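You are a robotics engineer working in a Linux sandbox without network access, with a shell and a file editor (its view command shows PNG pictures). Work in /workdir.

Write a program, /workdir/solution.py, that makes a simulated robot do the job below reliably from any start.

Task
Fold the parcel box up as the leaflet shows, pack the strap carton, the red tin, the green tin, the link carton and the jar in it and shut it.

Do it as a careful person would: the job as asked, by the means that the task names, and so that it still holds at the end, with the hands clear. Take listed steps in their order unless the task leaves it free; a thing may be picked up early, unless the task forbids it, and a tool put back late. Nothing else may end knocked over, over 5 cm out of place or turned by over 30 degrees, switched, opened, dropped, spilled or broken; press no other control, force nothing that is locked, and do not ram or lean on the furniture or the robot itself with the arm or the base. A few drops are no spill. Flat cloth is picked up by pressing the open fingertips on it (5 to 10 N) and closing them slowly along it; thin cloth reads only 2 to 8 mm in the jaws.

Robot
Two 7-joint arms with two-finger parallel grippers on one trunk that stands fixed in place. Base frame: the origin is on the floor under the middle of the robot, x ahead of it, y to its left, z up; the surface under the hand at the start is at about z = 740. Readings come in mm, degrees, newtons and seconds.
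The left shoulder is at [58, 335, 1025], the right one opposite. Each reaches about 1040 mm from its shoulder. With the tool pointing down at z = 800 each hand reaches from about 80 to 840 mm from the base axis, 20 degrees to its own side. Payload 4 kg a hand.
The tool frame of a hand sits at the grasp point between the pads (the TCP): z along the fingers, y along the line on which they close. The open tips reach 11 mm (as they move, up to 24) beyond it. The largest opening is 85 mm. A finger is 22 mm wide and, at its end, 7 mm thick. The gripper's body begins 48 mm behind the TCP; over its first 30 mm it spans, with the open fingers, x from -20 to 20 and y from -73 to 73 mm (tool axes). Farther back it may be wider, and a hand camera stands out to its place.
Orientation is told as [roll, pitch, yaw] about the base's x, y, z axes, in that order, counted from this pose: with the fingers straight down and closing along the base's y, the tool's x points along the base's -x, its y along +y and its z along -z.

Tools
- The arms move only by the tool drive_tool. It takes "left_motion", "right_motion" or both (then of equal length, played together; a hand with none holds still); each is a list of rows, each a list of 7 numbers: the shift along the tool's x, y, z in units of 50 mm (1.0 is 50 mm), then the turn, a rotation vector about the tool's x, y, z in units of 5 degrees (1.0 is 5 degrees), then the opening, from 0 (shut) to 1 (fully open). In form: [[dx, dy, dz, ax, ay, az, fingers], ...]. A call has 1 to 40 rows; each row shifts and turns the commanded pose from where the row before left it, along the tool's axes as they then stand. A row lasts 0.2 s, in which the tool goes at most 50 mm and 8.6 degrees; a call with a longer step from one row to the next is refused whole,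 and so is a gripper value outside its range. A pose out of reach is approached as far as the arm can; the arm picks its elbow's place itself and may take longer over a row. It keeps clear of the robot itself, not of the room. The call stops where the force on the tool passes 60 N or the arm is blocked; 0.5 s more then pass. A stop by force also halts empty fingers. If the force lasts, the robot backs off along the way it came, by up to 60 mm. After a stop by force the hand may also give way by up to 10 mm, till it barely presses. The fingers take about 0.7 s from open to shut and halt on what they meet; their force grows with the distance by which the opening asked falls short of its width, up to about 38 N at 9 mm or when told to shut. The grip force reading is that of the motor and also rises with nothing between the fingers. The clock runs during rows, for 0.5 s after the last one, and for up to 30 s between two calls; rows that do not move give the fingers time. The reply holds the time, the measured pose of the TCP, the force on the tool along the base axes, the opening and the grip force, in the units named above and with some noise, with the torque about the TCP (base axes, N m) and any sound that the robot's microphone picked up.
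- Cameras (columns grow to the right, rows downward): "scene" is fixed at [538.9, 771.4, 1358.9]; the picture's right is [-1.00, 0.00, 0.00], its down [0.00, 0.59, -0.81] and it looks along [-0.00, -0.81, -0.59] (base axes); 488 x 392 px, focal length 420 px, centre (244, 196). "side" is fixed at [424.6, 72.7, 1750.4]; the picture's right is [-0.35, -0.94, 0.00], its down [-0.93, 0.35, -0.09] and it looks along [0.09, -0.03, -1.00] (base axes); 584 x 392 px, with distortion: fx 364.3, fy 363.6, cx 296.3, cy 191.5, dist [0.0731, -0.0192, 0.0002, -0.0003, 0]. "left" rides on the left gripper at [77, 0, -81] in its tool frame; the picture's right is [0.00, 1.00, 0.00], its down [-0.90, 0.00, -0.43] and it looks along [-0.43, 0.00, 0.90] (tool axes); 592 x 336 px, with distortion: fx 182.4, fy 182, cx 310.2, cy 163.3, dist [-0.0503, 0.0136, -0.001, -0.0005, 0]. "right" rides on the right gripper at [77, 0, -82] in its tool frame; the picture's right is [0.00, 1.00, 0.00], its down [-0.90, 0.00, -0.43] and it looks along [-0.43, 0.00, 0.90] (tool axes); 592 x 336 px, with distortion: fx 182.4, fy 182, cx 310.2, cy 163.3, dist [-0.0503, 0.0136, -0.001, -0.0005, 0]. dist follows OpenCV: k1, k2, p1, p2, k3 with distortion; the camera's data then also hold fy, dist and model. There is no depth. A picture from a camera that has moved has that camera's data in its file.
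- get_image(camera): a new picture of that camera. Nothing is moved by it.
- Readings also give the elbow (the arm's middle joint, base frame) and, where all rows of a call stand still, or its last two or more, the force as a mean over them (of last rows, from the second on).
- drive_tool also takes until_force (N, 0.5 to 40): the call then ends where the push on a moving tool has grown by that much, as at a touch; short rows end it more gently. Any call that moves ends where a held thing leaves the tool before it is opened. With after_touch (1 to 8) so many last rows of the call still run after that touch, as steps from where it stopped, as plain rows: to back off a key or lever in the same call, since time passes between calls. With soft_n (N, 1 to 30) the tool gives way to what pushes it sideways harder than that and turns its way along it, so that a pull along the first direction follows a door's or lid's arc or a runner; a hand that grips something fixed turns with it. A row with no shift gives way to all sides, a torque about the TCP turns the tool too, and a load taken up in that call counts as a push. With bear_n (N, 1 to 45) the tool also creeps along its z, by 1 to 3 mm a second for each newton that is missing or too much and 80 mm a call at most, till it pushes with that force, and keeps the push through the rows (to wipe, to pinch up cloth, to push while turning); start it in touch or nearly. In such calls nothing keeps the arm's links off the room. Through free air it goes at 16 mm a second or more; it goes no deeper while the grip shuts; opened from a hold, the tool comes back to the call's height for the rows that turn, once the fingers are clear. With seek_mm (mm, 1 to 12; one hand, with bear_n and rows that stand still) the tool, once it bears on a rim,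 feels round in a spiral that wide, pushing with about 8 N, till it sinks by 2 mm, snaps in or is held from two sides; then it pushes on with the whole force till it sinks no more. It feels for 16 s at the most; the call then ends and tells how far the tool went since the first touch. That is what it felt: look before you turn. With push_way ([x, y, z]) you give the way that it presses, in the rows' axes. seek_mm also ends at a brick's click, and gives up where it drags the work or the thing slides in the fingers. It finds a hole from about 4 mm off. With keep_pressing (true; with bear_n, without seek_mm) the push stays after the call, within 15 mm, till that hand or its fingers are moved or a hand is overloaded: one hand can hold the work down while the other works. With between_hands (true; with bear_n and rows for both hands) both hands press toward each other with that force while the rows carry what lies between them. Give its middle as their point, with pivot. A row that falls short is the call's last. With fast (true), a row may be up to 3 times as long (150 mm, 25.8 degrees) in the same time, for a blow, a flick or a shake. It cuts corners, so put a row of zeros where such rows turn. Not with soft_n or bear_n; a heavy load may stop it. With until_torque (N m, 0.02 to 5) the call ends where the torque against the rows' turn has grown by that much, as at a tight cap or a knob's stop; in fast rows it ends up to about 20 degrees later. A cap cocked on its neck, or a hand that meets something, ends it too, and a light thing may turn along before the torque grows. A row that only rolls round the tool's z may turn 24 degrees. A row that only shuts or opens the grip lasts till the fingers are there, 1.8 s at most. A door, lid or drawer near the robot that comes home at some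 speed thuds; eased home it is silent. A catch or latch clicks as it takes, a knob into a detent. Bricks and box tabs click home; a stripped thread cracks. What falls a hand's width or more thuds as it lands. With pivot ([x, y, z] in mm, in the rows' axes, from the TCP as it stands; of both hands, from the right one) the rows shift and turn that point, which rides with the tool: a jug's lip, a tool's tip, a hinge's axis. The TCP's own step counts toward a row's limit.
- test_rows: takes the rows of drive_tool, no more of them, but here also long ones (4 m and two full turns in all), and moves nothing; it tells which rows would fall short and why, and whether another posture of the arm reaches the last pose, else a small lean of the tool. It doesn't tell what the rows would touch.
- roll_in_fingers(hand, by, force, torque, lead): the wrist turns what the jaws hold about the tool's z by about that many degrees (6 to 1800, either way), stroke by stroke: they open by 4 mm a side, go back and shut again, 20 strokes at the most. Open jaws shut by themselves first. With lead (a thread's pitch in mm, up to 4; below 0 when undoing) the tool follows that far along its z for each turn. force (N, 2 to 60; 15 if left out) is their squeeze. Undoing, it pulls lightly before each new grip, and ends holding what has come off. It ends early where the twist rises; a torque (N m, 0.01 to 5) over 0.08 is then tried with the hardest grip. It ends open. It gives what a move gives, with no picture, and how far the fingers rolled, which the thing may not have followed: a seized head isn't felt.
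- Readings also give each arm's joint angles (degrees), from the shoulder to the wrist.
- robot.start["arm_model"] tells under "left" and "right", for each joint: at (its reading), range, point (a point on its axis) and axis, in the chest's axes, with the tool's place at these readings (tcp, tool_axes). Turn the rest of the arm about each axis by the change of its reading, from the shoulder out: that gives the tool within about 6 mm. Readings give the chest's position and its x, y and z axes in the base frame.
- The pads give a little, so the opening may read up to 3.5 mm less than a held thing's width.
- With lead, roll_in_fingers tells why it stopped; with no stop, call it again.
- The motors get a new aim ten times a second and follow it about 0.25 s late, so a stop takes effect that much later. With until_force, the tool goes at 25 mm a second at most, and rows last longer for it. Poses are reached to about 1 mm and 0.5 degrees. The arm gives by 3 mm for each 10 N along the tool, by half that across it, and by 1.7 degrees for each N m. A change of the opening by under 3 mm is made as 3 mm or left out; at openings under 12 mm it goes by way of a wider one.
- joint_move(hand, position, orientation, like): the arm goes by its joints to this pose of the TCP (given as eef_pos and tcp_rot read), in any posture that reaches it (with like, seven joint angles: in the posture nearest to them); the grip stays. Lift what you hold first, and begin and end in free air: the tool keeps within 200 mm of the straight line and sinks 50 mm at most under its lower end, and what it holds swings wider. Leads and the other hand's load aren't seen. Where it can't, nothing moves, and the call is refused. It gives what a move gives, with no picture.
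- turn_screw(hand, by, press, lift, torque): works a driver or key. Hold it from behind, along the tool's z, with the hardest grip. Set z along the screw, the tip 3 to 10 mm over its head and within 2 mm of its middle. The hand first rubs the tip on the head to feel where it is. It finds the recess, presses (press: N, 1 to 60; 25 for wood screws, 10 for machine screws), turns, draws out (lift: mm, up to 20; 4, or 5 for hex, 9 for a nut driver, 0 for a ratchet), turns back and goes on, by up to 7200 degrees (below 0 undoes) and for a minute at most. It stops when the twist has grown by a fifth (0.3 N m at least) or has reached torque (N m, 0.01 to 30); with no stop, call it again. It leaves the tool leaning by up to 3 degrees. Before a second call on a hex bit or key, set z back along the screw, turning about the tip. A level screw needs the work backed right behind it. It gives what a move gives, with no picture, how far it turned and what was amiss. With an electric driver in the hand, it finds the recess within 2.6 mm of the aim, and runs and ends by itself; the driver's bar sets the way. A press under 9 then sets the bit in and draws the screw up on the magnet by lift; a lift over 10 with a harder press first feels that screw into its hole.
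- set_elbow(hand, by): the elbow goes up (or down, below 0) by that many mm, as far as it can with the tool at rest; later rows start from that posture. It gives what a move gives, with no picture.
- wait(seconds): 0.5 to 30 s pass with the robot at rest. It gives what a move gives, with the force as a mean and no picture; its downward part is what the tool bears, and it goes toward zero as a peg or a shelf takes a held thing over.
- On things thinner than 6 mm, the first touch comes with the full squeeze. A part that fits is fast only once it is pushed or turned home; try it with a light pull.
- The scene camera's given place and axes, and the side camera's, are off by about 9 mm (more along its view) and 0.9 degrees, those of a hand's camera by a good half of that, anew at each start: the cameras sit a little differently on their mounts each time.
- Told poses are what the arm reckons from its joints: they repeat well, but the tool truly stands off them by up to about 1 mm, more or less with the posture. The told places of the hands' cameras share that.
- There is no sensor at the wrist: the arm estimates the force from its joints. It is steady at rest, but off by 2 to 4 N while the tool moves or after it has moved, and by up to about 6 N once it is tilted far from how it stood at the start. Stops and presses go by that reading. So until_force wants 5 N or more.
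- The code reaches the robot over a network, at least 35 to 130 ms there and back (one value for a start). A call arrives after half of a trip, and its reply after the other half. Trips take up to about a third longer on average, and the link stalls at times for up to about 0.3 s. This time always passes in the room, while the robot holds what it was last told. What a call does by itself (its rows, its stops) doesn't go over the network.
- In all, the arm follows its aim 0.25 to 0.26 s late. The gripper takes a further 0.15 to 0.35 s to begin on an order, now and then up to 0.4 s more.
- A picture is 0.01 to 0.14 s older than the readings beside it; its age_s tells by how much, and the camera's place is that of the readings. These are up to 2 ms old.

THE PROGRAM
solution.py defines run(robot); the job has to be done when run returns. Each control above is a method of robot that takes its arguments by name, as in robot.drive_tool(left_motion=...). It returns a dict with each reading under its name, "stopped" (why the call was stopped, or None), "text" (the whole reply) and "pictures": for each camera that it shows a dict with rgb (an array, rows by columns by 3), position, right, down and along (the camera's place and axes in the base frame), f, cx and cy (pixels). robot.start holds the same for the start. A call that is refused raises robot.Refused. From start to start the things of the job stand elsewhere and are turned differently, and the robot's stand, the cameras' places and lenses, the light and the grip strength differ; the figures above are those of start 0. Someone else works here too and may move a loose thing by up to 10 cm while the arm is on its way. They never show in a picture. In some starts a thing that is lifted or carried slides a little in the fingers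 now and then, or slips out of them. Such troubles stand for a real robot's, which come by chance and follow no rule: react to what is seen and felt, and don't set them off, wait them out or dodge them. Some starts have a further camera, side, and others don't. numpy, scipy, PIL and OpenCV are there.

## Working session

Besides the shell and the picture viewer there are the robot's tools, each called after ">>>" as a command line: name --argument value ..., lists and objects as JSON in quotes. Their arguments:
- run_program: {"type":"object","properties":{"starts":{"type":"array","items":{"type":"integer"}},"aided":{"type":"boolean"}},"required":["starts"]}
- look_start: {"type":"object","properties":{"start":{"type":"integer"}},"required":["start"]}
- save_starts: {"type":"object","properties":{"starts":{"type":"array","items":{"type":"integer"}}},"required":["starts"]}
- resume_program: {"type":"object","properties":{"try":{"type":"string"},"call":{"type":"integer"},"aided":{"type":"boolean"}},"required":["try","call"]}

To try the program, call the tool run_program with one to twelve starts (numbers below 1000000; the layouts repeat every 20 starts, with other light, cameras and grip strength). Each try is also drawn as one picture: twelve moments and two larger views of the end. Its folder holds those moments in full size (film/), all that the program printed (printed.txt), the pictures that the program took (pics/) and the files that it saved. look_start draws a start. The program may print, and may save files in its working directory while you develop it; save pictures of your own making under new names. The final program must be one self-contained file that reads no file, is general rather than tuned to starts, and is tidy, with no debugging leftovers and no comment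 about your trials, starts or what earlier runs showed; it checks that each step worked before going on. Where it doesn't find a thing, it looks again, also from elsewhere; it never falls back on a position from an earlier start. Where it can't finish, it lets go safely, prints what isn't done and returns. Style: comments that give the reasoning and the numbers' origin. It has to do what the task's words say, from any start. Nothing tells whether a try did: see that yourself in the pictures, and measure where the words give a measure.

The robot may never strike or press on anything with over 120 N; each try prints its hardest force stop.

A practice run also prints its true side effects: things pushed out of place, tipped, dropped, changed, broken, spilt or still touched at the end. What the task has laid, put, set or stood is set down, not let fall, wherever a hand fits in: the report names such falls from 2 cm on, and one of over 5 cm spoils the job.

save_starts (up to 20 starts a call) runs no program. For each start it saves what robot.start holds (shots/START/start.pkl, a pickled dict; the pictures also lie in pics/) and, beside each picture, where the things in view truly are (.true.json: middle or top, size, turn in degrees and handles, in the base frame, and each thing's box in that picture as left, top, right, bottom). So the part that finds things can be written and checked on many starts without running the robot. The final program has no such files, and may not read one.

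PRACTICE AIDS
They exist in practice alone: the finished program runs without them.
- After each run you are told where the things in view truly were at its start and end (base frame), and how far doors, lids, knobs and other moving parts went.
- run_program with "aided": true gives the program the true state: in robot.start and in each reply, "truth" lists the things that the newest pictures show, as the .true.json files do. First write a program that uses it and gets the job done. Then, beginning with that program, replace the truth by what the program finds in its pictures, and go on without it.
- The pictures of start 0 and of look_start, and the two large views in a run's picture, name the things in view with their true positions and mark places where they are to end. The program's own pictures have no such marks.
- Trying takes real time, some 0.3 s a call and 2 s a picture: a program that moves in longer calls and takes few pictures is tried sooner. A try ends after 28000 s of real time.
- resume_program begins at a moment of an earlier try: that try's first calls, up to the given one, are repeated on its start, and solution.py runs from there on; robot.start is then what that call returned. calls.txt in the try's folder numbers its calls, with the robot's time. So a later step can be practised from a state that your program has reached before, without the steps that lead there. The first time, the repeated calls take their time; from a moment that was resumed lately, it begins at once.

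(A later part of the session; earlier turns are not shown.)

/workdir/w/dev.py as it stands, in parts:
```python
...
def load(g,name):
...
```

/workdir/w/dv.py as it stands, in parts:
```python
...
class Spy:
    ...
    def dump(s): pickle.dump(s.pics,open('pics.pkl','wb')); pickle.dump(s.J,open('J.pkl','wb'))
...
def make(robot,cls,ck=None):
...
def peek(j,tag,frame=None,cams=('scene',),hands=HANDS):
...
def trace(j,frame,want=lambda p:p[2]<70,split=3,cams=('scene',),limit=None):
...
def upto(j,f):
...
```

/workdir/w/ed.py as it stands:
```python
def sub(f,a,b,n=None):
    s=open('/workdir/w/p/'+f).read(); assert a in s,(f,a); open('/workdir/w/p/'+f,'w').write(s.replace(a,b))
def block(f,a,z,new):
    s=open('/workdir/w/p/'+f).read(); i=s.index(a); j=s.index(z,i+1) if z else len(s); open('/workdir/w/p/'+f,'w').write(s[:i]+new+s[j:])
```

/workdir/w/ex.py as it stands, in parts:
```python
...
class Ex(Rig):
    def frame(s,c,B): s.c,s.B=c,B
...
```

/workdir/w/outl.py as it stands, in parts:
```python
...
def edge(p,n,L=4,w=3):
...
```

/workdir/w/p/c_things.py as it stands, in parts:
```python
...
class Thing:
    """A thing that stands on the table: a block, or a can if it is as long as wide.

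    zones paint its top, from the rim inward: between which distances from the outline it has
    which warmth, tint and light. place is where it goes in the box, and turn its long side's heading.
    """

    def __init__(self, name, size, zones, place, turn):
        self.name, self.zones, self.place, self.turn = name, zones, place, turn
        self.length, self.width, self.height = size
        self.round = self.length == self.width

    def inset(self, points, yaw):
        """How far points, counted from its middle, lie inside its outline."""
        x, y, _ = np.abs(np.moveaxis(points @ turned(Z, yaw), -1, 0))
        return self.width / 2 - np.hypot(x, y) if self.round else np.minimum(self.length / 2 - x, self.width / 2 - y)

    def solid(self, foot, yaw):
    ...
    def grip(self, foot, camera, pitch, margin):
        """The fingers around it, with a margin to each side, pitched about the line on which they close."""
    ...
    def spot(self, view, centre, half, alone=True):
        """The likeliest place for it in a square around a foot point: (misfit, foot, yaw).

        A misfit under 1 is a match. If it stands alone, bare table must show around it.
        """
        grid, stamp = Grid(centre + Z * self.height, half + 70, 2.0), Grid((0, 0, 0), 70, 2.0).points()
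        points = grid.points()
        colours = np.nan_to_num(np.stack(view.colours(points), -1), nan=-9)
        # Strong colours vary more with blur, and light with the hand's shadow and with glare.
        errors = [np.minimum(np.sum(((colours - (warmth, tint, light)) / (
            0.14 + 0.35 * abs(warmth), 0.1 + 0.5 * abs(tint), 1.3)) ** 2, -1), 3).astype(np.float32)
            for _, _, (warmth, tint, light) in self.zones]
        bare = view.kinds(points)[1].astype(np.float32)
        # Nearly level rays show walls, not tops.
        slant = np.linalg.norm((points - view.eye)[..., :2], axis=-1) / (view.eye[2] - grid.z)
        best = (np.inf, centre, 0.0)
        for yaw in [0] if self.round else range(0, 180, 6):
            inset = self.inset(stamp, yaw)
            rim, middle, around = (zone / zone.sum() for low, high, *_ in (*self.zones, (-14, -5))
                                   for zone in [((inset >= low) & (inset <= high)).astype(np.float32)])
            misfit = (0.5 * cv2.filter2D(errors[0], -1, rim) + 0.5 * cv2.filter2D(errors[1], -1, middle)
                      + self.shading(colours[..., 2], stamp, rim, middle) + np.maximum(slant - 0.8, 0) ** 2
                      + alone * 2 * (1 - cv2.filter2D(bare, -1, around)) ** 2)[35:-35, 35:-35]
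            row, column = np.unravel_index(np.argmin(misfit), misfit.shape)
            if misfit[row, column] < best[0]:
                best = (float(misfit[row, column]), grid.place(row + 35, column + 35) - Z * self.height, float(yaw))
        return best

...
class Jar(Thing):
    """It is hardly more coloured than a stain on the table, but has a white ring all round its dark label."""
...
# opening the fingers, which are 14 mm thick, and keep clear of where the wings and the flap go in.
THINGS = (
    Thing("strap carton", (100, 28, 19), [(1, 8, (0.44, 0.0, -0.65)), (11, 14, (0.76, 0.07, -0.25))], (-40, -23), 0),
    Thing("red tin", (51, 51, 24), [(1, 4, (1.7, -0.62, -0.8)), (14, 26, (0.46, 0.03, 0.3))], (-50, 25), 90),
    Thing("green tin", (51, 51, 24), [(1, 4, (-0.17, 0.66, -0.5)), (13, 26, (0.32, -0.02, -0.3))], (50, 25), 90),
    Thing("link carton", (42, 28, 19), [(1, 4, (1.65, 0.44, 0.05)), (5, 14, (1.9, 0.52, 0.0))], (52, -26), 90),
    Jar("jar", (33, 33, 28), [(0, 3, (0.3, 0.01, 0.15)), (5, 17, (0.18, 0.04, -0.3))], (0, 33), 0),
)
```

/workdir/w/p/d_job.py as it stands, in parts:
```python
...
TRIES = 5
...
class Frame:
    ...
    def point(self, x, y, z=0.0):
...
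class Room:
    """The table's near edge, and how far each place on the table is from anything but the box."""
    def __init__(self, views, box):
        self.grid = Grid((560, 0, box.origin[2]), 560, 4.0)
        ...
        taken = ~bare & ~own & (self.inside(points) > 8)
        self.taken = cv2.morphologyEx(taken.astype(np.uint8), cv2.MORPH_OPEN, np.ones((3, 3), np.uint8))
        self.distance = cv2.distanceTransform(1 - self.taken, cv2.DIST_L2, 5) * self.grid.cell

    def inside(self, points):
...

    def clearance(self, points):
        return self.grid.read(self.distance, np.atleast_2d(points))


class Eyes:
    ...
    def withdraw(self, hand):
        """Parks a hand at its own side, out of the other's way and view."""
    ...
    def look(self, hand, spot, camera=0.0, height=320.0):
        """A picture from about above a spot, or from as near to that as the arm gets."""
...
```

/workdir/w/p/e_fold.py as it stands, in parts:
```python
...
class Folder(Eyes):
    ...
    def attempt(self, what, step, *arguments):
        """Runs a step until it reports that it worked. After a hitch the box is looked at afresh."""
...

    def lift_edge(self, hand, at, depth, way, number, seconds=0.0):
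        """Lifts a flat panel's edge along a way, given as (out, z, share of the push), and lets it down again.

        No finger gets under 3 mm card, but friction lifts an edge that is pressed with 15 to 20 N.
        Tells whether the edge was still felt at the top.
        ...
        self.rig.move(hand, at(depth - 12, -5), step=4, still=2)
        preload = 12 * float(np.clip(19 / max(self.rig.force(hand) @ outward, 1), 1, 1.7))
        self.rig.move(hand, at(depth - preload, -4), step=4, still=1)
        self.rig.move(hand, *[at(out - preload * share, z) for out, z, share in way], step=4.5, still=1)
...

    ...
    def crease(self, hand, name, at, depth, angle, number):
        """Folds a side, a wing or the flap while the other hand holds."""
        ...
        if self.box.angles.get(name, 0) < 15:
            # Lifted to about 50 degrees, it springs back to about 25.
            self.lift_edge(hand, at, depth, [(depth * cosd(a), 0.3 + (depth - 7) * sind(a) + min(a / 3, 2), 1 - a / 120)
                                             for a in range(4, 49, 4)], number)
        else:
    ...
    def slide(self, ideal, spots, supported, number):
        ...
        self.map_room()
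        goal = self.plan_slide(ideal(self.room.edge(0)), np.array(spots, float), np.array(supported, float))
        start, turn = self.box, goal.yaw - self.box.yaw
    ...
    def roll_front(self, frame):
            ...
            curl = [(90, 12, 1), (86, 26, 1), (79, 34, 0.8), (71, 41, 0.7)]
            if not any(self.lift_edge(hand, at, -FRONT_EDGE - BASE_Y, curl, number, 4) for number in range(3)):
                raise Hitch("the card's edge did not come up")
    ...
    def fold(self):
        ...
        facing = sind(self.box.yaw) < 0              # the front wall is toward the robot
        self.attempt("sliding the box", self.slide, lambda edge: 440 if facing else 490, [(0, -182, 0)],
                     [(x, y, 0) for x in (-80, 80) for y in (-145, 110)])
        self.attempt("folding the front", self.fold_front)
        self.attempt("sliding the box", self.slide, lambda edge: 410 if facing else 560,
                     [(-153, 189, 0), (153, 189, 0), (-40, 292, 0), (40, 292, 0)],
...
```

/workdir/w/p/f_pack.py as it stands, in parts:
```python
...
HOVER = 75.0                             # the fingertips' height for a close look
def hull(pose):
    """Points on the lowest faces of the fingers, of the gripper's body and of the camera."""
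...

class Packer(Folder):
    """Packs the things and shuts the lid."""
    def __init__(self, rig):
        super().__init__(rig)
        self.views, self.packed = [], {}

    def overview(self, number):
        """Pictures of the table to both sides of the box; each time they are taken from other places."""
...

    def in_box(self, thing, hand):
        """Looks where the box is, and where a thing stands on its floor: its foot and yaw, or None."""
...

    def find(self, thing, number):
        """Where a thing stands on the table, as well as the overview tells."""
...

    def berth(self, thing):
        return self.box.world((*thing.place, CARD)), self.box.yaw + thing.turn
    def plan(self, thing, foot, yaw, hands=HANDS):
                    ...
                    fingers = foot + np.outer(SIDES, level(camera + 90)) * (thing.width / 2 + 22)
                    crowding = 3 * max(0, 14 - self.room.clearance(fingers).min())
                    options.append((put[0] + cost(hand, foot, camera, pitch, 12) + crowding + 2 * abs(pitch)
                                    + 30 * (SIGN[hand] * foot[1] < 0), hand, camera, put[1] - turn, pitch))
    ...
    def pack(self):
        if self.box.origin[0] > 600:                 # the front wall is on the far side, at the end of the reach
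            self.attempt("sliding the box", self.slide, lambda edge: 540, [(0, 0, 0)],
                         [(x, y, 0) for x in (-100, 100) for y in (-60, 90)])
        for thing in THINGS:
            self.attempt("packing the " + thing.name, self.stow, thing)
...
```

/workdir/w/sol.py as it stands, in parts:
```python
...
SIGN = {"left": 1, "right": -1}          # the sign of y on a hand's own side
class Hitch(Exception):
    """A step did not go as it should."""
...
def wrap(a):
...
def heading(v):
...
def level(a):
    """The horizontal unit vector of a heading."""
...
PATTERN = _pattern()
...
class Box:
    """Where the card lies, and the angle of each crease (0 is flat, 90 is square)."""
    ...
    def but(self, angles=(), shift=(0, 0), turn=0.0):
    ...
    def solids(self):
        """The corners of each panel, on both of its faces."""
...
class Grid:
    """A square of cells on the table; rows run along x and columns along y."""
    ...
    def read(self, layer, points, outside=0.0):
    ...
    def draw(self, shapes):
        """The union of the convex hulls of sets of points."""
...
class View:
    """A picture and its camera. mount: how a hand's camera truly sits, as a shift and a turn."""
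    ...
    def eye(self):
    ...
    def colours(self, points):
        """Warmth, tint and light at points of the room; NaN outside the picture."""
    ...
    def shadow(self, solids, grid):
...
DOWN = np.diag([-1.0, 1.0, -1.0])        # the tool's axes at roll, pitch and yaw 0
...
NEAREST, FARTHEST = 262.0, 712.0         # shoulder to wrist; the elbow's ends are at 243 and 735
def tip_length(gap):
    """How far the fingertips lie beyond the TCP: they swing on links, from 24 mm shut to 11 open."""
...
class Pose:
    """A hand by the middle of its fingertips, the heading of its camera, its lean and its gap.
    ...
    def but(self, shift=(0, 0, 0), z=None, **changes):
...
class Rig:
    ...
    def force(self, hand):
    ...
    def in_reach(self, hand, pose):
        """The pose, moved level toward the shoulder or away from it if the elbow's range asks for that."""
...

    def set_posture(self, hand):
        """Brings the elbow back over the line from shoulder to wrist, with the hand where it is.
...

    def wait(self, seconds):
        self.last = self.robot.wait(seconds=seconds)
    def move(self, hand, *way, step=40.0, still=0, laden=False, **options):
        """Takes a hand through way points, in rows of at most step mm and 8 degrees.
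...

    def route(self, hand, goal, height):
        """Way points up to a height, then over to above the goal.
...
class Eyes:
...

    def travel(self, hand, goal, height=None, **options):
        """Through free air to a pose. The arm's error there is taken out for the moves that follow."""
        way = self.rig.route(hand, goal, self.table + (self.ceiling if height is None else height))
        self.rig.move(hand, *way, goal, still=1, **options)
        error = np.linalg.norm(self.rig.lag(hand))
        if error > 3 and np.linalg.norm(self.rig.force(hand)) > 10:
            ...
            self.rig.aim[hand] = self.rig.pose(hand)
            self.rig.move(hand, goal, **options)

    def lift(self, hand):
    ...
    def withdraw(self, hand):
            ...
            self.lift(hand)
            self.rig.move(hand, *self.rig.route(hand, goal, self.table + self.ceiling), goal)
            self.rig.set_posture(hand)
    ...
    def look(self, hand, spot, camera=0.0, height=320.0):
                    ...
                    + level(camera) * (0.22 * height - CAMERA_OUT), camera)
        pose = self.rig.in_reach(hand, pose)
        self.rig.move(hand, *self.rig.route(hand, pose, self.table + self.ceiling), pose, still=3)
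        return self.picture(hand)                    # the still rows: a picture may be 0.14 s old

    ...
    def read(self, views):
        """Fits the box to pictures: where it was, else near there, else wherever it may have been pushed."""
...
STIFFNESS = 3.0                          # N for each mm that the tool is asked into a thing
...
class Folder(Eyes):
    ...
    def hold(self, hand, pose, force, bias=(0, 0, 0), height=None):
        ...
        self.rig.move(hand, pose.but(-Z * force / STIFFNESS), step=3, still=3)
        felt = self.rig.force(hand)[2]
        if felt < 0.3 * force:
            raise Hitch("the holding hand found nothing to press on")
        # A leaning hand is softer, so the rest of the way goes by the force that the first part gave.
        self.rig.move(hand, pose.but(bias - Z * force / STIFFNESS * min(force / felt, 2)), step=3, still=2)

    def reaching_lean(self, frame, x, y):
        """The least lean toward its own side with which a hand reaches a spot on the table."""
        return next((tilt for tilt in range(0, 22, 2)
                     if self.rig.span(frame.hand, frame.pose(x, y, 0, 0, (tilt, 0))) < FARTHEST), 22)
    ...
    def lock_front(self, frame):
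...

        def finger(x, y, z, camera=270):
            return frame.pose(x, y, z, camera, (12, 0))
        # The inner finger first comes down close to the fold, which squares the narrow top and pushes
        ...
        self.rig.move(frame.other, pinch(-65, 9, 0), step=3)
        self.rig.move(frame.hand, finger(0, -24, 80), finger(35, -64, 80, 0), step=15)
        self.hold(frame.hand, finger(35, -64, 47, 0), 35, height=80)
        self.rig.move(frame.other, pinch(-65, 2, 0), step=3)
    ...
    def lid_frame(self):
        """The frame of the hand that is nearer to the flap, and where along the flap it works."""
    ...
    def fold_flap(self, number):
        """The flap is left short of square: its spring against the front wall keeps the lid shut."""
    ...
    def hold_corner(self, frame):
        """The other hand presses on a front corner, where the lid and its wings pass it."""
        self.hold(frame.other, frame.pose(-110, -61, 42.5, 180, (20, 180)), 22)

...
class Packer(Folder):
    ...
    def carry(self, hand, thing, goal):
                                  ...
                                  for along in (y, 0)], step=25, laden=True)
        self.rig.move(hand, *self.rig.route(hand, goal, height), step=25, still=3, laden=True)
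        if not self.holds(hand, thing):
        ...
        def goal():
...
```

```bash
cd /workdir/w && python3 - <<'F'
from ed import *
block('c_rig.py','    def set_posture(','    def wait(','''    def drift(self, hand):
        """How far the elbow is beside the line from shoulder to wrist, and the first joint turned off it.

        Left alone, both grow with the hand's turns, till the elbow meets a wall or the joint its end.
        """
        arm = heading(self.aim[hand].wrist - self.shoulder[hand])
        aside = (np.array(self.last[hand + "_elbow"]) - self.shoulder[hand]) @ level(arm + 90)
        return abs(aside), abs(self.last[hand + "_joint angles"][0] + SIGN[hand] * arm)

    def set_posture(self, hand):
        """Undoes the drift by a move of the joints. The tool may swing out, so it needs room."""
        pose, (aside, twist) = self.aim[hand], self.drift(hand)
        arm = heading(pose.wrist - self.shoulder[hand])
        if aside > 60 or twist > 45:
            self.last = self.robot.joint_move(
                hand=hand, position=pose.tcp.tolist(),
                orientation=Rotation.from_matrix(pose.axes @ DOWN).as_euler("xyz", degrees=True).tolist(),
                like=[-SIGN[hand] * arm, 15, 0, 105, 0, 60, -SIGN[hand] * wrap(pose.camera - arm)])
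            self.aim[hand] = self.pose(hand)

''')
block('c_rig.py','    def route(',None,'''    def fly(self, hand, goal, height, **options):
        """Takes a hand up to a height, over, and down to a goal.

        The wrist's roll ends where the camera would face the arm's own elbow, so the hand turns
        the way round that doesn't pass there.
        """
        if self.drift(hand)[0] > 80:
            self.last = self.robot.set_elbow(hand=hand, by=300)      # at its highest it is over that line
        start = self.aim[hand]
        roll = -SIGN[hand] * self.last[hand + "_joint angles"][6]
        arm = [heading(pose.wrist - self.shoulder[hand]) - 8 * SIGN[hand] for pose in (start, goal)]
        first = arm[0] + roll + wrap(start.camera - arm[0] - roll)
        last = arm[1] + wrap(goal.camera - arm[1])
        a, b = (pose.but(z=max(pose.tip[2], height)) for pose in (start, goal))
        count = int(max(abs(last - first) / 60, np.linalg.norm(b.tip - a.tip) / 120)) + 1
        way = [Pose(a.tip + (b.tip - a.tip) * t, first + (last - first) * t, a.lean + (b.lean - a.lean) * t,
                    b.gap if t else a.gap) for t in np.linspace(0, 1, count + 1)]
        self.move(hand, *[self.in_reach(hand, pose) for pose in way], goal, **options)
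''')
sub('d_job.py','''        way = self.rig.route(hand, goal, self.table + (self.ceiling if height is None else height))
        self.rig.move(hand, *way, goal, still=1, **options)
''','''        self.rig.fly(hand, goal, self.table + (height or self.ceiling), still=1)
''')
sub('d_job.py','def travel(self, hand, goal, height=None, **options):','def travel(self, hand, goal, height=None):')
sub('d_job.py','            self.rig.move(hand, goal, **options)\n','            self.rig.move(hand, goal)\n')
sub('d_job.py','self.rig.move(hand, *self.rig.route(hand, goal, self.table + self.ceiling), goal)','self.rig.fly(hand, goal, self.table + self.ceiling)')
sub('d_job.py','''        pose = self.rig.in_reach(hand, pose)
        self.rig.move(hand, *self.rig.route(hand, pose, self.table + self.ceiling), pose, still=3)
''','''        self.rig.fly(hand, self.rig.in_reach(hand, pose), self.table + self.ceiling, still=3)
''')
sub('f_pack.py','self.rig.move(hand, *self.rig.route(hand, goal, height), step=25, still=3, laden=True)','self.rig.fly(hand, goal.but(z=height), height, step=25, still=3, laden=True)')
# holding
sub('e_fold.py','''        felt = self.rig.force(hand)[2]
        if felt < 0.3 * force:
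            raise Hitch("the holding hand found nothing to press on")
        # A leaning hand is softer, so the rest of the way goes by the force that the first part gave.
        self.rig.move(hand, pose.but(bias - Z * force / STIFFNESS * min(force / felt, 2)), step=3, still=2)
''','''        # A leaning hand is softer, so the rest of the way goes by the force that the first part gave.
        scale = force / max(self.rig.force(hand)[2], force / 2)
        self.rig.move(hand, pose.but(bias - Z * scale * force / STIFFNESS), step=3, still=2)
        if self.rig.force(hand)[2] < 0.4 * force:
            raise Hitch("the holding hand found nothing to press on")
''')
sub('e_fold.py','frame.pose(-110, -61, 42.5, 180, (20, 180)), 22)','frame.pose(-110, -61, 40.5, 180, (20, 180)), 22)')
sub('e_fold.py','''        def finger(x, y, z, camera=270):
            return frame.pose(x, y, z, camera, (12, 0))''','''        def finger(x, y, z):
            return frame.pose(x, y, z, 270, (12, 0))''')
sub('e_fold.py','finger(35, -64, 80, 0), step=15)','finger(35, -64, 80), step=15)')
sub('e_fold.py','finger(35, -64, 47, 0), 35','finger(35, -64, 47), 35')
F
grep -n "route\|travel(" p/*.py | grep -v "def " | cut -c1-150 | head -30
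cat > cov.py <<'F'
import pickle,itertools,numpy as np
from sol import *
S=pickle.load(open('jarset.pkl','rb')); p=[s['p'] for s in S if s['kind']=='over'][0]
sh=np.array([60,335,1025.])
G=np.array([(x,y,764.) for x in range(240,841,20) for y in range(0,521,20)])
ang={**{n:90 for n in PATTERN if n!='base' and n[0]!='tab'},'back':48,'lid':6,'flap':66}
boxes=[Box((420,0,740),270,ang),Box((545,0,740),90,ang),Box((420,60,740),270,ang),Box((545,60,740),90,ang)]
grid=Grid((560,0,764),700,4.)
free=[grid.read(cv2.dilate(grid.draw(b.solids()),np.ones((21,21),np.uint8)),G)<.5 for b in boxes]
def cover(x,y,cam,h=380):
    pose=Pose(np.array([x,y,740+h-105])+level(cam)*(.22*h-77),cam)
    o=level(heading(pose.wrist-sh))
    for _ in range(150):
        sp=np.linalg.norm(pose.wrist-sh)
        if NEAREST<=sp<=FARTHEST: break
        pose=pose.but(np.sign(NEAREST-sp)*3*o)
    A=pose.axes; q=dict(p,position=pose.tcp+A@[77,0,-81],right=A@[0,1,0],down=A@[-.9,0,-.43],along=A@[-.43,0,.9])
    v=View(q,740.,np.zeros(6),None,0.)
    ring=G[:,None]+np.array([level(a)*42 for a in range(0,360,45)]+[0*Z])
    ok=np.isfinite(v.colours(ring)[0]).all(1)&(np.linalg.norm((G-v.eye)[:,:2],axis=1)/(v.eye[2]-764)<.95)
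    return np.concatenate([(ok&(grid.read(v.shadow([s[s[:,2]>0] for s in b.solids() if s[:,2].max()>770],grid),ring)<.5).mean(1).__gt__(.8))[f] for b,f in zip(boxes,free)])
C={(x,y,c):cover(x,y,c) for x in (300,380,460,540,620,700) for y in (140,220,300,380) for c in (-90,-45,0,45,90,135,-135)}
pickle.dump((C,np.concatenate([G[f] for f in free])),open('cov.pkl','wb'))
F
python3 build.py; python3 cov.py; python3 - <<'F'
import pickle,itertools,numpy as np
C,G=pickle.load(open('/workdir/w/cov.pkl','rb')); K=list(C); M=np.array([C[k] for k in K])
w=np.where((G[:,1]>100)&(G[:,1]<440)&(G[:,0]<780),1.,.25); w/=w.sum()
print('old',w@np.any([C[300,300,-90],C[460,300,0],C[620,300,0]],0))
def best(n,w):
    R=[]
    for i,j in itertools.combinations(range(len(K)),2):
        u=M[i]|M[j]
        if n==2: R.append((w@u,K[i],K[j]))
        else: s=(M|u)@w; R.append((s.max(),K[i],K[j],K[s.argmax()]))
    return sorted(R)[::-1]
print(*best(2,w)[:3],sep='\n'); print(*best(3,w)[:6],sep='\n')
F
```

```text
p/d_job.py:157:        self.travel(hand, above)
p/e_fold.py:44:        self.travel(frame.hand, waiting)
p/e_fold.py:49:        self.travel(hand, pose.but(Z * 5), height)
p/e_fold.py:82:        self.travel(hand, at(start + 2, 6))
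p/e_fold.py:113:            self.travel(hand, at(depth + 8, depth))
p/e_fold.py:156:            self.travel(frame.hand, at(min(now, 0) - 25, 60), 70)
p/e_fold.py:163:        self.travel(frame.hand, square(25, 28), 70)
p/e_fold.py:221:        self.travel(hand, grip(0, 60, 36))
p/e_fold.py:248:            self.travel(hand, at(75, 50))
p/e_fold.py:264:        self.travel(frame.other, pinch(-65.5, 62, 23))
p/e_fold.py:330:        self.travel(frame.other, grip.but(Z * 44, gap=36))
p/e_fold.py:353:        self.travel(frame.hand, at(min(y + 28, 252), max(z - 40, 8)))
p/e_fold.py:375:            self.travel(frame.hand, pinch(0, 46, 4, 40))
p/f_pack.py:100:            self.travel(hand, thing.grip(foot, camera, pitch, 12).but(z=self.table + HOVER))
p/f_pack.py:220:        self.travel(frame.hand, frame.pose(0, -45, 90, 0), 110)
old 0.8834804191947047
(np.float64(0.9768339768339769), (540, 140, 90), (540, 380, 90))
(np.float64(0.9564258135686707), (540, 140, 90), (540, 380, -90))
(np.float64(0.9558742415885273), (460, 380, 90), (540, 140, 90))
(np.float64(0.9988968560397179), (620, 380, 90), (700, 140, 45), (300, 220, 0))
(np.float64(0.9988968560397179), (300, 300, 0), (700, 140, 45), (620, 380, 90))
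(np.float64(0.9988968560397179), (300, 300, 0), (620, 380, 90), (700, 140, 45))
(np.float64(0.9988968560397179), (300, 220, 0), (700, 140, 45), (620, 380, 90))
(np.float64(0.9988968560397179), (300, 220, 0), (620, 380, 90), (700, 140, 45))
(np.float64(0.997793712079431), (540, 380, 90), (700, 140, -90), (380, 220, 135))
```

```bash
cd /workdir/w && python3 - <<'F'
import glob,json,pickle
D={}
for f in sorted(glob.glob('/workdir/shots/*/**/*.true.json',recursive=True)):
    j=json.load(open(f)); j=j if isinstance(j,list) else j.get('things',j)
    for t in j:
        if 'leaflet' in t['name']: D.setdefault(t['name'],{})[f.split('/')[3]]=t
for n,v in D.items():
    print(n,list(v.values())[0]); print({k:[round(x) for x in t['centre'][:2]] for k,t in v.items()})
F
```

```text
(no output)
```

```bash
cd /workdir/w && python3 - <<'F'
import glob,pickle
for d in sorted(glob.glob('/workdir/runs/080*')):
    D={}
    for p in pickle.load(open(d+'/pics.pkl','rb')):
        for t in p['truth'] or []: D.setdefault(t['name'],t)
    if d.endswith('20'): print({n:(t.get('size'),t.get('foot_top_z')) for n,t in D.items() if 'parcel box' not in n and t.get('foot_top_z',[0,0])[1]>790})
    print(d[-2:],{n:([round(x) for x in t['centre'][:2]],round(t['yaw'])) for n,t in D.items() if 'parcel box' not in n and t.get('foot_top_z',[0,0])[1]>830})
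F
```

```text
{'box leaflet': ([420.0, 193.0, 265.0], [740.0, 1005.0]), 'watch leaflet': ([420.0, 193.0, 265.0], [740.0, 1005.0])}
20 {'box leaflet': ([934, 78], -97), 'watch leaflet': ([703, 680], -90)}
21 {'watch leaflet': ([653, 530], -90), 'box leaflet': ([861, -186], -78)}
23 {'watch leaflet': ([753, 580], -90), 'box leaflet': ([962, -104], -98)}
24 {'watch leaflet': ([703, 630], -90), 'box leaflet': ([901, -139], -108)}
27 {'box leaflet': ([996, -61], -92)}
28 {'watch leaflet': ([603, 530], -90), 'box leaflet': ([864, -207], -87)}
29 {'watch leaflet': ([703, 580], -90), 'box leaflet': ([928, 62], -84)}
30 {'box leaflet': ([821, 39], -92), 'watch leaflet': ([604, 680], -90)}
```

```bash
cd /workdir/w && sed -i 's/def cover(x,y,cam,h=380)/def cover(x,y,cam,h=400)/; s/for y in (140,220,300,380) for c/for y in (140,220,300,380) if y<320 or x<400 for c/' cov.py && python3 cov.py && python3 - <<'F'
import pickle,itertools,numpy as np
C,G=pickle.load(open('/workdir/w/cov.pkl','rb')); K=list(C); M=np.array([C[k] for k in K])
w=np.where((G[:,1]>100)&(G[:,1]<440)&(G[:,0]<780),1.,.25); w/=w.sum()
R=[]
for i,j in itertools.combinations(range(len(K)),2):
    s=(M|M[i]|M[j])@w
    for k in np.flatnonzero(s>.985):
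        if k>j: R.append((round(float(s[k]),3),round(float(w@(M[i]*1+M[j]+M[k]>1)),2),K[i],K[j],K[k]))
print(*sorted(R)[::-1][:8],sep='\n'); print(*[r for r in sorted(R)[::-1] if all(q[2] in(-90,-45,-135,0) for q in r[2:])][:3],sep='\n')
F
```

```text
(0.998, 0.53, (300, 300, 0), (620, 300, 135), (700, 220, 45))
(0.998, 0.53, (300, 220, 0), (620, 300, 135), (700, 220, 45))
(0.998, 0.52, (300, 300, 0), (620, 300, -45), (700, 220, 45))
(0.998, 0.52, (300, 220, 0), (620, 300, -45), (700, 220, 45))
(0.997, 0.55, (300, 300, 0), (620, 300, -45), (620, 300, -135))
(0.997, 0.55, (300, 220, 0), (620, 300, -45), (620, 300, -135))
(0.997, 0.53, (300, 300, 0), (700, 220, 45), (700, 300, 135))
(0.997, 0.53, (300, 220, 0), (700, 220, 45), (700, 300, 135))
(0.997, 0.55, (300, 300, 0), (620, 300, -45), (620, 300, -135))
(0.997, 0.55, (300, 220, 0), (620, 300, -45), (620, 300, -135))
(0.994, 0.52, (300, 300, 0), (620, 300, -135), (700, 300, -45))
```

```bash
cd /workdir/w && python3 - <<'F'
from ed import *
sub('c_things.py','''    which warmth, tint and light. place is where it goes in the box, and turn its long side's heading.
    """

    def __init__(self, name, size, zones, place, turn):
        self.name, self.zones, self.place, self.turn = name, zones, place, turn
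''','''    which warmth, tint and light. limit lies midway between its own misfit in poor light and that of
    what looks most like it. place is where it goes in the box, and turn its long side's heading.
    """

    def __init__(self, name, size, zones, limit, place, turn):
        self.name, self.zones, self.limit, self.place, self.turn = name, zones, limit, place, turn
''')
sub('c_things.py','''[35:-35, 35:-35]
''','''[35:-35, 35:-35] / self.limit
''')
block('c_things.py','THINGS = (',None,'''THINGS = (
    Thing("strap carton", (100, 28, 19), [(1, 8, (0.44, 0, -0.65)), (11, 14, (0.76, 0.07, -0.25))], 0.9, (-40, -23), 0),
    Thing("red tin", (51, 51, 24), [(1, 4, (1.7, -0.62, -0.8)), (14, 26, (0.46, 0.03, 0.3))], 1.4, (-50, 25), 90),
    Thing("green tin", (51, 51, 24), [(1, 4, (-0.17, 0.66, -0.5)), (13, 26, (0.32, -0.02, -0.3))], 1.3, (50, 25), 90),
    Thing("link carton", (42, 28, 19), [(1, 4, (1.65, 0.44, 0.05)), (5, 14, (1.9, 0.52, 0))], 0.9, (52, -26), 90),
    Jar("jar", (33, 33, 28), [(0, 3, (0.3, 0.01, 0.15)), (5, 17, (0.18, 0.04, -0.3))], 0.9, (0, 33), 0),
)
''')
sub('d_job.py','''        self.taken = cv2.morphologyEx(taken.astype(np.uint8), cv2.MORPH_OPEN, np.ones((3, 3), np.uint8))
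        self.distance = cv2.distanceTransform(1 - self.taken, cv2.DIST_L2, 5) * self.grid.cell
''','''        # Specks under 12 mm are noise. What is over 75 mm across may be tall: a leaflet, or a wall.
        self.to_any, self.to_tall = (self.grid.cell * cv2.distanceTransform(1 - cv2.morphologyEx(
            taken.astype(np.uint8), cv2.MORPH_OPEN, np.ones((cells, cells), np.uint8)), cv2.DIST_L2, 5)
            for cells in (3, 19))
''')
sub('d_job.py','''    def clearance(self, points):
        return self.grid.read(self.distance, np.atleast_2d(points))
''','''    def clearance(self, points, tall=False):
        return self.grid.read(self.to_tall if tall else self.to_any, np.atleast_2d(points))
''')
sub('f_pack.py','''        self.views, self.packed = [], {}
''','''        self.views, self.packed, self.overviews = [], {}, 0
''')
block('f_pack.py','    def overview(','    def in_box(','''    def overview(self):
        """Pictures of the table all round the box; each time they are taken from somewhat other places."""
        self.views, self.overviews = [], self.overviews + 1
        aside = self.overviews % 3 - 1
        for hand in HANDS:
            self.withdraw(OTHER[hand])
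            # From this height the fingertips clear the standing leaflets, which are 265 mm high.
            self.views += [self.look(hand, (x, SIGN[hand] * (y - 50 * abs(aside))),
                                     SIGN[hand] * (camera + 40 * aside), 400)
                           for x, y, camera in ((300, 260, 0), (620, 300, -45), (700, 220, 45))]
        self.room = Room(self.views, self.box)

''')
block('f_pack.py','    def find(','    def berth(','''    def find(self, thing, afresh):
        """Where a thing stands on the table, as well as the overview tells."""
        for again in range(TRIES):
            if again or afresh or not self.views:
                self.overview()
            misfit, foot, yaw = min((thing.spot(view, np.array([*view.eye[:2], self.table]), 340)
                                     for view in self.views), key=lambda found: found[0])
            if misfit < 0.75:                        # stricter than the close look: there is more to mistake
                return foot, yaw
        raise Hitch("it was not found")

''')
sub('f_pack.py','''                    crowding = 3 * max(0, 14 - self.room.clearance(fingers).min())
''','''                    above = thing.grip(foot, camera, pitch, 12).but(z=self.table + HOVER)
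                    crowding = (3 * max(0, 14 - self.room.clearance(fingers).min())
                                + 3 * max(0, 15 - self.room.clearance(hull(above), tall=True).min())
                                + 3 * max(0, 30 - sight(above, foot + Z * thing.height, obstacles)))
''')
sub('f_pack.py','''class Packer(Folder):''','''def sight(pose, point, obstacles):
    """How close the hand camera's line of sight to a point passes to any of some points above that one."""
    ray = pose.tcp + pose.axes @ [CAMERA_OUT, 0, tip_length(0) - CAMERA_UP] - point
    apart = obstacles[obstacles[:, 2] > point[2] + 10] - point
    return np.linalg.norm(apart - np.outer(np.clip(apart @ ray / (ray @ ray), 0, 1), ray), axis=1).min()


class Packer(Folder):''')
sub('f_pack.py','''            self.attempt("sliding the box", self.slide, lambda edge: 540, [(0, 0, 0)],
                         [(x, y, 0) for x in (-100, 100) for y in (-60, 90)])
''','''            # The raised lid mustn't come to hang over a thing, or close beside it.
            self.attempt("sliding the box", self.slide, 540,
                         [(x, y, 0) for x in (-120, -60, 0, 60, 120) for y in (90, 130)],
                         [(x, y, 0) for x in (-100, 100) for y in (-60, 90)])
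''')
sub('e_fold.py','lambda edge: 440 if','440 if'); sub('e_fold.py','lambda edge: 410 if','410 if'); sub('e_fold.py','ideal(self.room.edge(0))','ideal')
F
./mk 080_start23 10 "fr=j.lid_frame()[0]; trace(j,fr,split=13,want=lambda p:p[2]<36 and p[1]>200,cams=('scene',)); dv.HIDE[:]=['back ear','front ear','side','wing','t','i']; j.doubts={}; upto(j,lambda:j.fold_flap(0)); return"
```

```text
STEP 10 call 261 t=650 folding the flap []
```

>>> resume_program --try "080_start23" --call 261 --aided true

```text
start 23: the program ran to its end; ended at 706 s after 67 calls; force stops 0; side effects: post lid is still touched; picture: runs/081_start23/film.png
truly, at the start (base frame, mm): parcel box middle [578.0, -27.0, 741.0], turned 100.0 degrees; strap carton middle [599.0, 208.0, 749.0], turned -149.0 degrees; parcel box inside top [576.0, -27.0, 743.0], turned 100.0 degrees; red tin middle [420.0, 139.0, 752.0], turned -112.0 degrees; green tin middle [562.0, -354.0, 752.0], turned 89.0 degrees; link carton middle [462.0, -320.0, 749.0], turned 40.0 degrees; jar middle [753.0, -165.0, 754.0], turned -96.0 degrees; parcel box right side middle [556.0, 99.0, 741.0], turned to 0.0 degrees (shut 90.0, open 0.0); parcel box right back ear middle [467.0, 84.0, 741.0], turned to 0.0 degrees (shut 90.0, open 0.0); parcel box right front ear middle [648.0, 115.0, 741.0], turned to -0.0 degrees (shut 90.0, open 0.0); parcel box right lid wing middle [381.0, 60.0, 741.0], turned to 0.0 degrees (shut 90.0, open 0.0); parcel box back wall middle [488.0, -42.0, 741.0], turned to -0.0 degrees (shut 90.0, open 0.0); parcel box front wall middle [667.0, -12.0, 741.0], turned to -0.0 degrees (shut 90.0, open 0.0); parcel box wall top middle [692.0, -8.0, 741.0], turned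 to -0.0 degrees (shut 90.0, open 0.0); parcel box left lid wing middle [421.0, -173.0, 741.0], turned to 0.0 degrees (shut 90.0, open 0.0); dish middle [580.0, 375.0, 747.0], turned -90.0 degrees
truly, at the end (base frame, mm): parcel box middle [664.0, -32.0, 742.0], turned 91.0 degrees; strap carton middle [599.0, 208.0, 749.0], turned -149.0 degrees; parcel box inside top [662.0, -32.0, 743.0], turned 91.0 degrees; red tin middle [420.0, 139.0, 752.0], turned -112.0 degrees; green tin middle [562.0, -354.0, 752.0], turned 89.0 degrees; link carton middle [462.0, -320.0, 749.0], turned 40.0 degrees; jar middle [753.0, -165.0, 754.0], turned -96.0 degrees; parcel box lid middle [488.0, -34.0, 741.0], turned to 0.2 degrees (shut 90.0, open 0.0); parcel box back wall middle [573.0, -33.0, 741.0], turned to -0.2 degrees (shut 90.0, open 0.0); parcel box lid flap middle [407.0, -35.0, 741.0], turned to 0.1 degrees (shut 90.0, open 0.0); parcel box right lid wing middle [484.0, 67.0, 757.0], turned to 92.4 degrees (shut 90.0, open 0.0); parcel box right back ear middle [595.0, 50.0, 763.0], turned to 85.2 degrees (shut 90.0, open 0.0); parcel box left back ear middle [596.0, -115.0, 763.0], turned to 81.7 degrees (shut 90.0, open 0.0); parcel box left lid wing middle [486.0, -135.0, 757.0], turned to 94.7 degrees (shut 90.0, open 0.0); parcel box right side middle [662.0, 75.0, 763.0], turned to 89.3 degrees (shut 90.0, open 0.0); parcel box left side middle [665.0, -139.0, 763.0], turned to 89.3 degrees (shut 90.0, open 0.0)
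truly, parts that move: parcel box right side turns from 90 (shut) to 0 (open) degrees: 0 at the start, 0 to 146.4 on the way, 89.3 at the end; parcel box right back ear turns from 90 (shut) to 0 (open) degrees: 0 at the start, -27.9 to 145.8 on the way, 85.2 at the end; parcel box right front ear turns from 90 (shut) to 0 (open) degrees: -0 at the start, -27.9 to 144.5 on the way, 89.5 at the end; parcel box right lid wing turns from 90 (shut) to 0 (open) degrees: 0 at the start, 0 to 156.8 on the way, 92.4 at the end; parcel box back wall turns from 90 (shut) to 0 (open) degrees: -0 at the start, -1.1 to 1.9 on the way, -0.2 at the end; parcel box front wall turns from 90 (shut) to 0 (open) degrees: -0 at the start, -0.1 to 91 on the way, 89.3 at the end; parcel box wall top turns from 90 (shut) to 0 (open) degrees: -0 at the start, -0 to 98.5 on the way, 91.8 at the end; parcel box left lid wing turns from 90 (shut) to 0 (open) degrees: 0 at the start, 0 to 160.4 on the way, 94.7 at the end
```

```bash
cd /workdir/w && ./lg 1 | cut -c1-200
```

```text
== /workdir/runs/081_start23
  [  0.  289.  130.1] n268 l[ -9.2 145.4   7. ] F[-4.4 -2.5 29.3] r[  0.5 288.6 131. ] F[-0.8  0.5 -1.3] | [ 0.7 -0.9  2. ] 0.4 t0
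  [  0. 289. 110.] n270 l[ -9.2 145.4   7. ] F[-4.3 -2.6 29.2] r[  0.7 289.2 110.2] F[-0.9  1.1  1.1] | [ 0.7 -0.9  2. ] 0.4 t0
  [  0.  289.    6.1] n272 l[ -9.1 145.4   7. ] F[-4.3 -2.6 29.3] r[  1.  289.    6.2] F[-1.7  1.2  0.3] | [ 0.7 -0.9  2. ] 0.4 t0
  [  0.  287.   -4.9] n274 l[ -9.1 145.4   7. ] F[-4.3 -2.7 29.1] r[  0.  287.4  -0.7] F[-1.   4.3  9. ] | [ 0.7 -0.9  2. ] 0.4 t0
  [  0.  270.   -4.9] n276 l[ -9.1 145.4   7. ] F[-4.1 -3.  28.6] r[ -0.9 279.7  -0.8] F[-3.4 16.9 11.2] | [ 0.7 -0.9  2. ] 0.4 t0
  [  0.  268.5  -3.9] n278 l[ -9.1 145.4   7. ] F[-4.  -3.1 28.6] r[ -0.9 279.4  -0.8] F[-3.7 18.3  9.6] | [ 0.7 -0.9  2. ] 0.4 t0
  [  0.  268.9   3.7] n280 l[ -8.4 144.3   6.8] F[-4.4 -3.  28.8] r[  0.5 278.1   1.9] F[-3.7 15.1 -2.1] | [ 0.7 -1.9  2. ] 1.4 t0 flap=4
  [  0.  269.1   6.3] n282 l[ -8.4 144.2   6.8] F[-4.4 -3.  28.7] r[  0.5 278.1   4.1] F[-3.3 13.5 -3.3] | [ 0.7 -1.9  2. ] 1.4 t0 flap=8
  [  0.  269.1   8.2] n284 l[ -8.3 144.2   6.8] F[-4.4 -3.1 28.7] r[  0.5 277.6   5.8] F[-2.8 13.1 -3.5] | [ 0.7 -1.9  2. ] 1.4 t0 flap=11
  [  0.  269.   10.1] n286 l[ -8.3 144.1   6.8] F[-4.3 -3.1 28.6] r[  0.4 277.1   7.5] F[-2.8 13.  -4.9] | [ 0.7 -1.9  2. ] 1.4 t0 flap=14
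  [  0.  268.7  12. ] n288 l[ -8.3 144.    6.8] F[-4.4 -3.  28.9] r[  0.6 268.5  12.5] F[-0.5  0.2  0.1] | [ 0.7 -1.9  2. ] 1.4 t0
  [  0.  268.2  13.8] n290 l[ -8.3 144.    6.8] F[-4.4 -3.  28.9] r[  0.1 267.8  15.1] F[-0.4  0.8 -1. ] | [ 0.7 -1.9  2. ] 1.4 t0
  [  0.  267.6  15.6] n292 l[ -8.3 144.    6.8] F[-4.4 -2.9 28.9] r[  0.  267.4  16.1] F[-0.6  1.1 -1.9] | [ 0.7 -1.9  2. ] 1.4 t0
  [  0.  266.8  17.3] n294 l[ -8.3 144.1   6.8] F[-4.4 -2.9 28.9] r[  0.8 266.5  18.2] F[-1.1  1.8 -1.6] | [ 0.7 -1.9  2. ] 1.4 t0
  [  0.  265.9  18.9] n296 l[ -8.2 144.1   6.8] F[-4.4 -2.9 28.9] r[  0.3 265.7  19.7] F[-1.   2.2 -1.7] | [ 0.7 -1.9  2. ] 1.4 t0
  [  0.  264.8  20.4] n298 l[ -8.2 144.1   6.8] F[-4.3 -2.9 28.9] r[ -0.1 265.   21. ] F[-1.9  1.6 -1.4] | [ 0.7 -1.9  2. ] 1.4 t0
  [  0.  263.6  21.9] n300 l[ -8.2 144.1   6.8] F[-4.4 -2.9 29. ] r[  0.1 263.2  22.9] F[-1.7  1.4 -1.6] | [ 0.7 -1.9  2. ] 1.4 t0
  [  0.  262.3  23.2] n302 l[ -8.2 144.2   6.8] F[-4.4 -2.9 28.9] r[ -0.2 262.7  24.1] F[-1.3  1.8 -1.8] | [ 0.7 -1.9  2. ] 1.4 t0
  [  0.  276.   27.2] n304 l[ -8.2 144.2   6.8] F[-4.3 -3.  28.7] r[  0.1 275.7  28.3] F[-0.9  1.6 -0.9] | [ 0.7 -1.9  2. ] 1.4 t0
  [  0.  296.   19.2] n306 l[ -8.2 144.2   6.8] F[-4.4 -2.9 29.1] r[  0.6 296.2  20.1] F[-1.7 -1.7 -0.5] | [ 0.7 -1.9  2. ] 1.4 t0
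  [  0.  290.    5.1] n308 l[ -8.2 144.2   6.8] F[-4.4 -2.8 28.8] r[  0.5 289.9   5.7] F[-2.  -0.8  1.4] | [ 0.7 -1.9  2. ] 1.4 t0
  [  0.  280.    6.1] n310 l[ -8.2 144.2   6.8] F[-4.2 -2.9 28.8] r[  0.5 279.6   7.1] F[-2.3  0.9  1. ] | [ 0.7 -1.9  2. ] 1.4 t0
  [  0.  271.8  14. ] n312 l[ -8.1 144.2   6.8] F[-4.3 -2.8 28.8] r[  0.1 271.4  15. ] F[-1.5 -0.9 -0.1] | [ 0.7 -1.9  2. ] 1.4 t0
  [  0.  259.6  20.5] n314 l[ -8.1 144.2   6.8] F[-4.3 -2.9 28.7] r[  0.5 259.5  21.3] F[-3.   1.9  0.2] | [ 0.7 -1.9  2. ] 1.4 t0
  [  0.  245.5  26.8] n316 l[ -8.1 144.2   6.8] F[-4.3 -2.8 29. ] r[  0.1 245.1  27.9] F[-1.5  1.3 -1.1] | [ 0.7 -1.9  2. ] 1.4 t0
  [  0.  243.4  26.6] n318 l[ -8.1 144.2   6.8] F[-4.1 -2.9 28.8] r[  0.5 243.4  27.2] F[-1.5 -0.6 -1. ] | [ 0.7 -1.9  2. ] 1.4 t0
  [ -0.  241.3  26.2] n320 l[ -8.1 144.2   6.8] F[-4.2 -2.9 28.7] r[  0.4 240.8  26.7] F[-2.6  0.8  0.7] | [ 0.7 -1.9  2. ] 1.4 t0
  [  0.  239.3  25.7] n322 l[ -8.1 144.2   6.8] F[-4.  -3.  28.7] r[  0.5 239.3  26.2] F[-2.3  0.6  0.4] | [ 0.7 -1.9  2. ] 1.4 t0
  [ -0.  237.3  24.9] n324 l[ -8.1 144.2   6.8] F[-4.2 -2.8 28.9] r[  0.7 237.3  25.4] F[-1.7  0.2 -0.6] | [ 0.7 -1.9  2. ] 1.4 t0
  [  0.  235.4  24. ] n326 l[ -8.1 144.2   6.8] F[-4.1 -2.9 28.7] r[ -0.2 235.9  24.6] F[-1.9 -0.5 -1.2] | [ 0.7 -1.9  2. ] 1.4 t0
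```

```bash
cd /workdir/w && python3 - <<'F'
from ed import *
sub('e_fold.py','def lift_edge(self, hand, at, depth, way, number, seconds=0.0):','def lift_edge(self, hand, at, depth, way, push, number, seconds=0.0):')
sub('e_fold.py','''        preload = 12 * float(np.clip(19 / max(self.rig.force(hand) @ outward, 1), 1, 1.7))
''','''        preload = 12 * float(np.clip((push + 2 * number) / max(self.rig.force(hand) @ outward, 1), 1, push / 11))
''')
sub('e_fold.py','is pressed with 15 to 20 N.','is pushed inward, with push N.')
sub('e_fold.py','''            # Lifted to about 50 degrees, it springs back to about 25.
''','''            # Lifted to about 50 degrees, it springs back to about 25. The flap has the longest crease.
''')
sub('e_fold.py','for a in range(4, 49, 4)], number)','for a in range(4, 49, 4)], 26 if name == "flap" else 19, number)')
sub('e_fold.py','curl, number, 4)','curl, 19, number, 4)')
F
./mk 080_start23 10 "fr=j.lid_frame()[0]; trace(j,fr,split=13,want=lambda p:p[2]<20 and 262<p[1]+8<285,cams=('scene',)); dv.HIDE[:]=['back ear','front ear','side','wing','t','i']; j.doubts={}; upto(j,lambda:j.fold_flap(0)); peek(j,'end',fr); return"
```

```text
STEP 10 call 261 t=650 folding the flap []
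```

>>> resume_program --try "080_start23" --call 261 --aided true

```text
start 23: the program ran to its end; ended at 688 s after 17 calls; force stops 0; side effects: post lid is still touched; picture: runs/082_start23/film.png
truly, at the start (base frame, mm): parcel box middle [578.0, -27.0, 741.0], turned 100.0 degrees; strap carton middle [599.0, 208.0, 749.0], turned -149.0 degrees; parcel box inside top [576.0, -27.0, 743.0], turned 100.0 degrees; red tin middle [420.0, 139.0, 752.0], turned -112.0 degrees; green tin middle [562.0, -354.0, 752.0], turned 89.0 degrees; link carton middle [462.0, -320.0, 749.0], turned 40.0 degrees; jar middle [753.0, -165.0, 754.0], turned -96.0 degrees; parcel box right side middle [556.0, 99.0, 741.0], turned to 0.0 degrees (shut 90.0, open 0.0); parcel box right back ear middle [467.0, 84.0, 741.0], turned to 0.0 degrees (shut 90.0, open 0.0); parcel box right front ear middle [648.0, 115.0, 741.0], turned to -0.0 degrees (shut 90.0, open 0.0); parcel box right lid wing middle [381.0, 60.0, 741.0], turned to 0.0 degrees (shut 90.0, open 0.0); parcel box back wall middle [488.0, -42.0, 741.0], turned to -0.0 degrees (shut 90.0, open 0.0); parcel box front wall middle [667.0, -12.0, 741.0], turned to -0.0 degrees (shut 90.0, open 0.0); parcel box wall top middle [692.0, -8.0, 741.0], turned to -0.0 degrees (shut 90.0, open 0.0); parcel box left lid wing middle [421.0, -173.0, 741.0], turned to 0.0 degrees (shut 90.0, open 0.0); dish middle [580.0, 375.0, 747.0], turned -90.0 degrees
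truly, at the end (base frame, mm): parcel box middle [666.0, -32.0, 742.0], turned 91.0 degrees; strap carton middle [599.0, 208.0, 749.0], turned -149.0 degrees; parcel box inside top [665.0, -32.0, 743.0], turned 91.0 degrees; red tin middle [420.0, 139.0, 752.0], turned -112.0 degrees; green tin middle [562.0, -354.0, 752.0], turned 89.0 degrees; link carton middle [462.0, -320.0, 749.0], turned 40.0 degrees; jar middle [753.0, -165.0, 754.0], turned -96.0 degrees; parcel box lid middle [490.0, -34.0, 741.0], turned to 0.2 degrees (shut 90.0, open 0.0); parcel box back wall middle [576.0, -33.0, 741.0], turned to -0.2 degrees (shut 90.0, open 0.0); parcel box lid flap middle [410.0, -35.0, 746.0], turned to 16.2 degrees (shut 90.0, open 0.0); parcel box right lid wing middle [486.0, 67.0, 757.0], turned to 92.4 degrees (shut 90.0, open 0.0); parcel box right back ear middle [598.0, 50.0, 763.0], turned to 85.3 degrees (shut 90.0, open 0.0); parcel box left back ear middle [598.0, -115.0, 763.0], turned to 81.7 degrees (shut 90.0, open 0.0); parcel box left lid wing middle [489.0, -135.0, 757.0], turned to 94.7 degrees (shut 90.0, open 0.0); parcel box right side middle [665.0, 75.0, 763.0], turned to 89.3 degrees (shut 90.0, open 0.0); parcel box left side middle [668.0, -139.0, 763.0], turned to 89.3 degrees (shut 90.0, open 0.0)
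truly, parts that move: parcel box right side turns from 90 (shut) to 0 (open) degrees: 0 at the start, 0 to 89.3 on the way, 89.3 at the end; parcel box right back ear turns from 90 (shut) to 0 (open) degrees: 0 at the start, 0 to 85.3 on the way, 85.3 at the end; parcel box right front ear turns from 90 (shut) to 0 (open) degrees: -0 at the start, -0 to -0 on the way, -0 at the end; parcel box right lid wing turns from 90 (shut) to 0 (open) degrees: 0 at the start, 0 to 92.5 on the way, 92.4 at the end; parcel box back wall turns from 90 (shut) to 0 (open) degrees: -0 at the start, -0.2 to -0 on the way, -0.2 at the end; parcel box front wall turns from 90 (shut) to 0 (open) degrees: -0 at the start, -0 to -0 on the way, -0 at the end; parcel box wall top turns from 90 (shut) to 0 (open) degrees: -0 at the start, -0 to -0 on the way, -0 at the end; parcel box left lid wing turns from 90 (shut) to 0 (open) degrees: 0 at the start, 0 to 94.7 on the way, 94.7 at the end
```

```bash
cd /workdir/w && ./lg 1 | cut -c1-200
```

```text
== /workdir/runs/082_start23
  [  0.  270.   -4.9] n269 l[-10.3 145.1   7. ] F[-2.3 -1.6 27.1] r[ -0.4 279.7  -0.6] F[-0.4 15.8 11.9] | [ 0.7 -0.9  2. ] 0.4 t0
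  [  0.  262.3  -3.9] n271 l[-10.2 143.7   7. ] F[-1.8 -2.7 26.3] r[ -0.2 277.6  -0.7] F[-0.9 24.  11.7] | [ 0.7 -1.9  2. ] 0.4 t0
  end n278 l[ -9.7 141.5   6.8] F[-0.6 -4.5 25. ] r[  0.5 267.7  51.1] F[-1.1 -0.6 -0.7] | [ 0.7 -3.9  2. ] 1.4 t0 flap=16
```

```bash
cd /workdir/w && cat > /workdir/solution.py <<'F'
import sys; sys.path.insert(0,'/workdir/w')
from dv import *
import dv
def run(robot):
    j=make(robot,Packer,'/workdir/runs/080_start23/ck10.pkl')
    fr=j.lid_frame()[0]; trace(j,fr,split=13,want=lambda p:p[2]<25 and 255<p[1]<275,cams=('scene',)); dv.HIDE[:]=['back ear','front ear','side','wing','t','i']; j.doubts={}
    def stop(*a): raise SystemExit
    j.bend_panel=stop
    upto(j,lambda:j.fold_flap(0)); peek(j,'end',fr)
F
```

```text
(no output)
```

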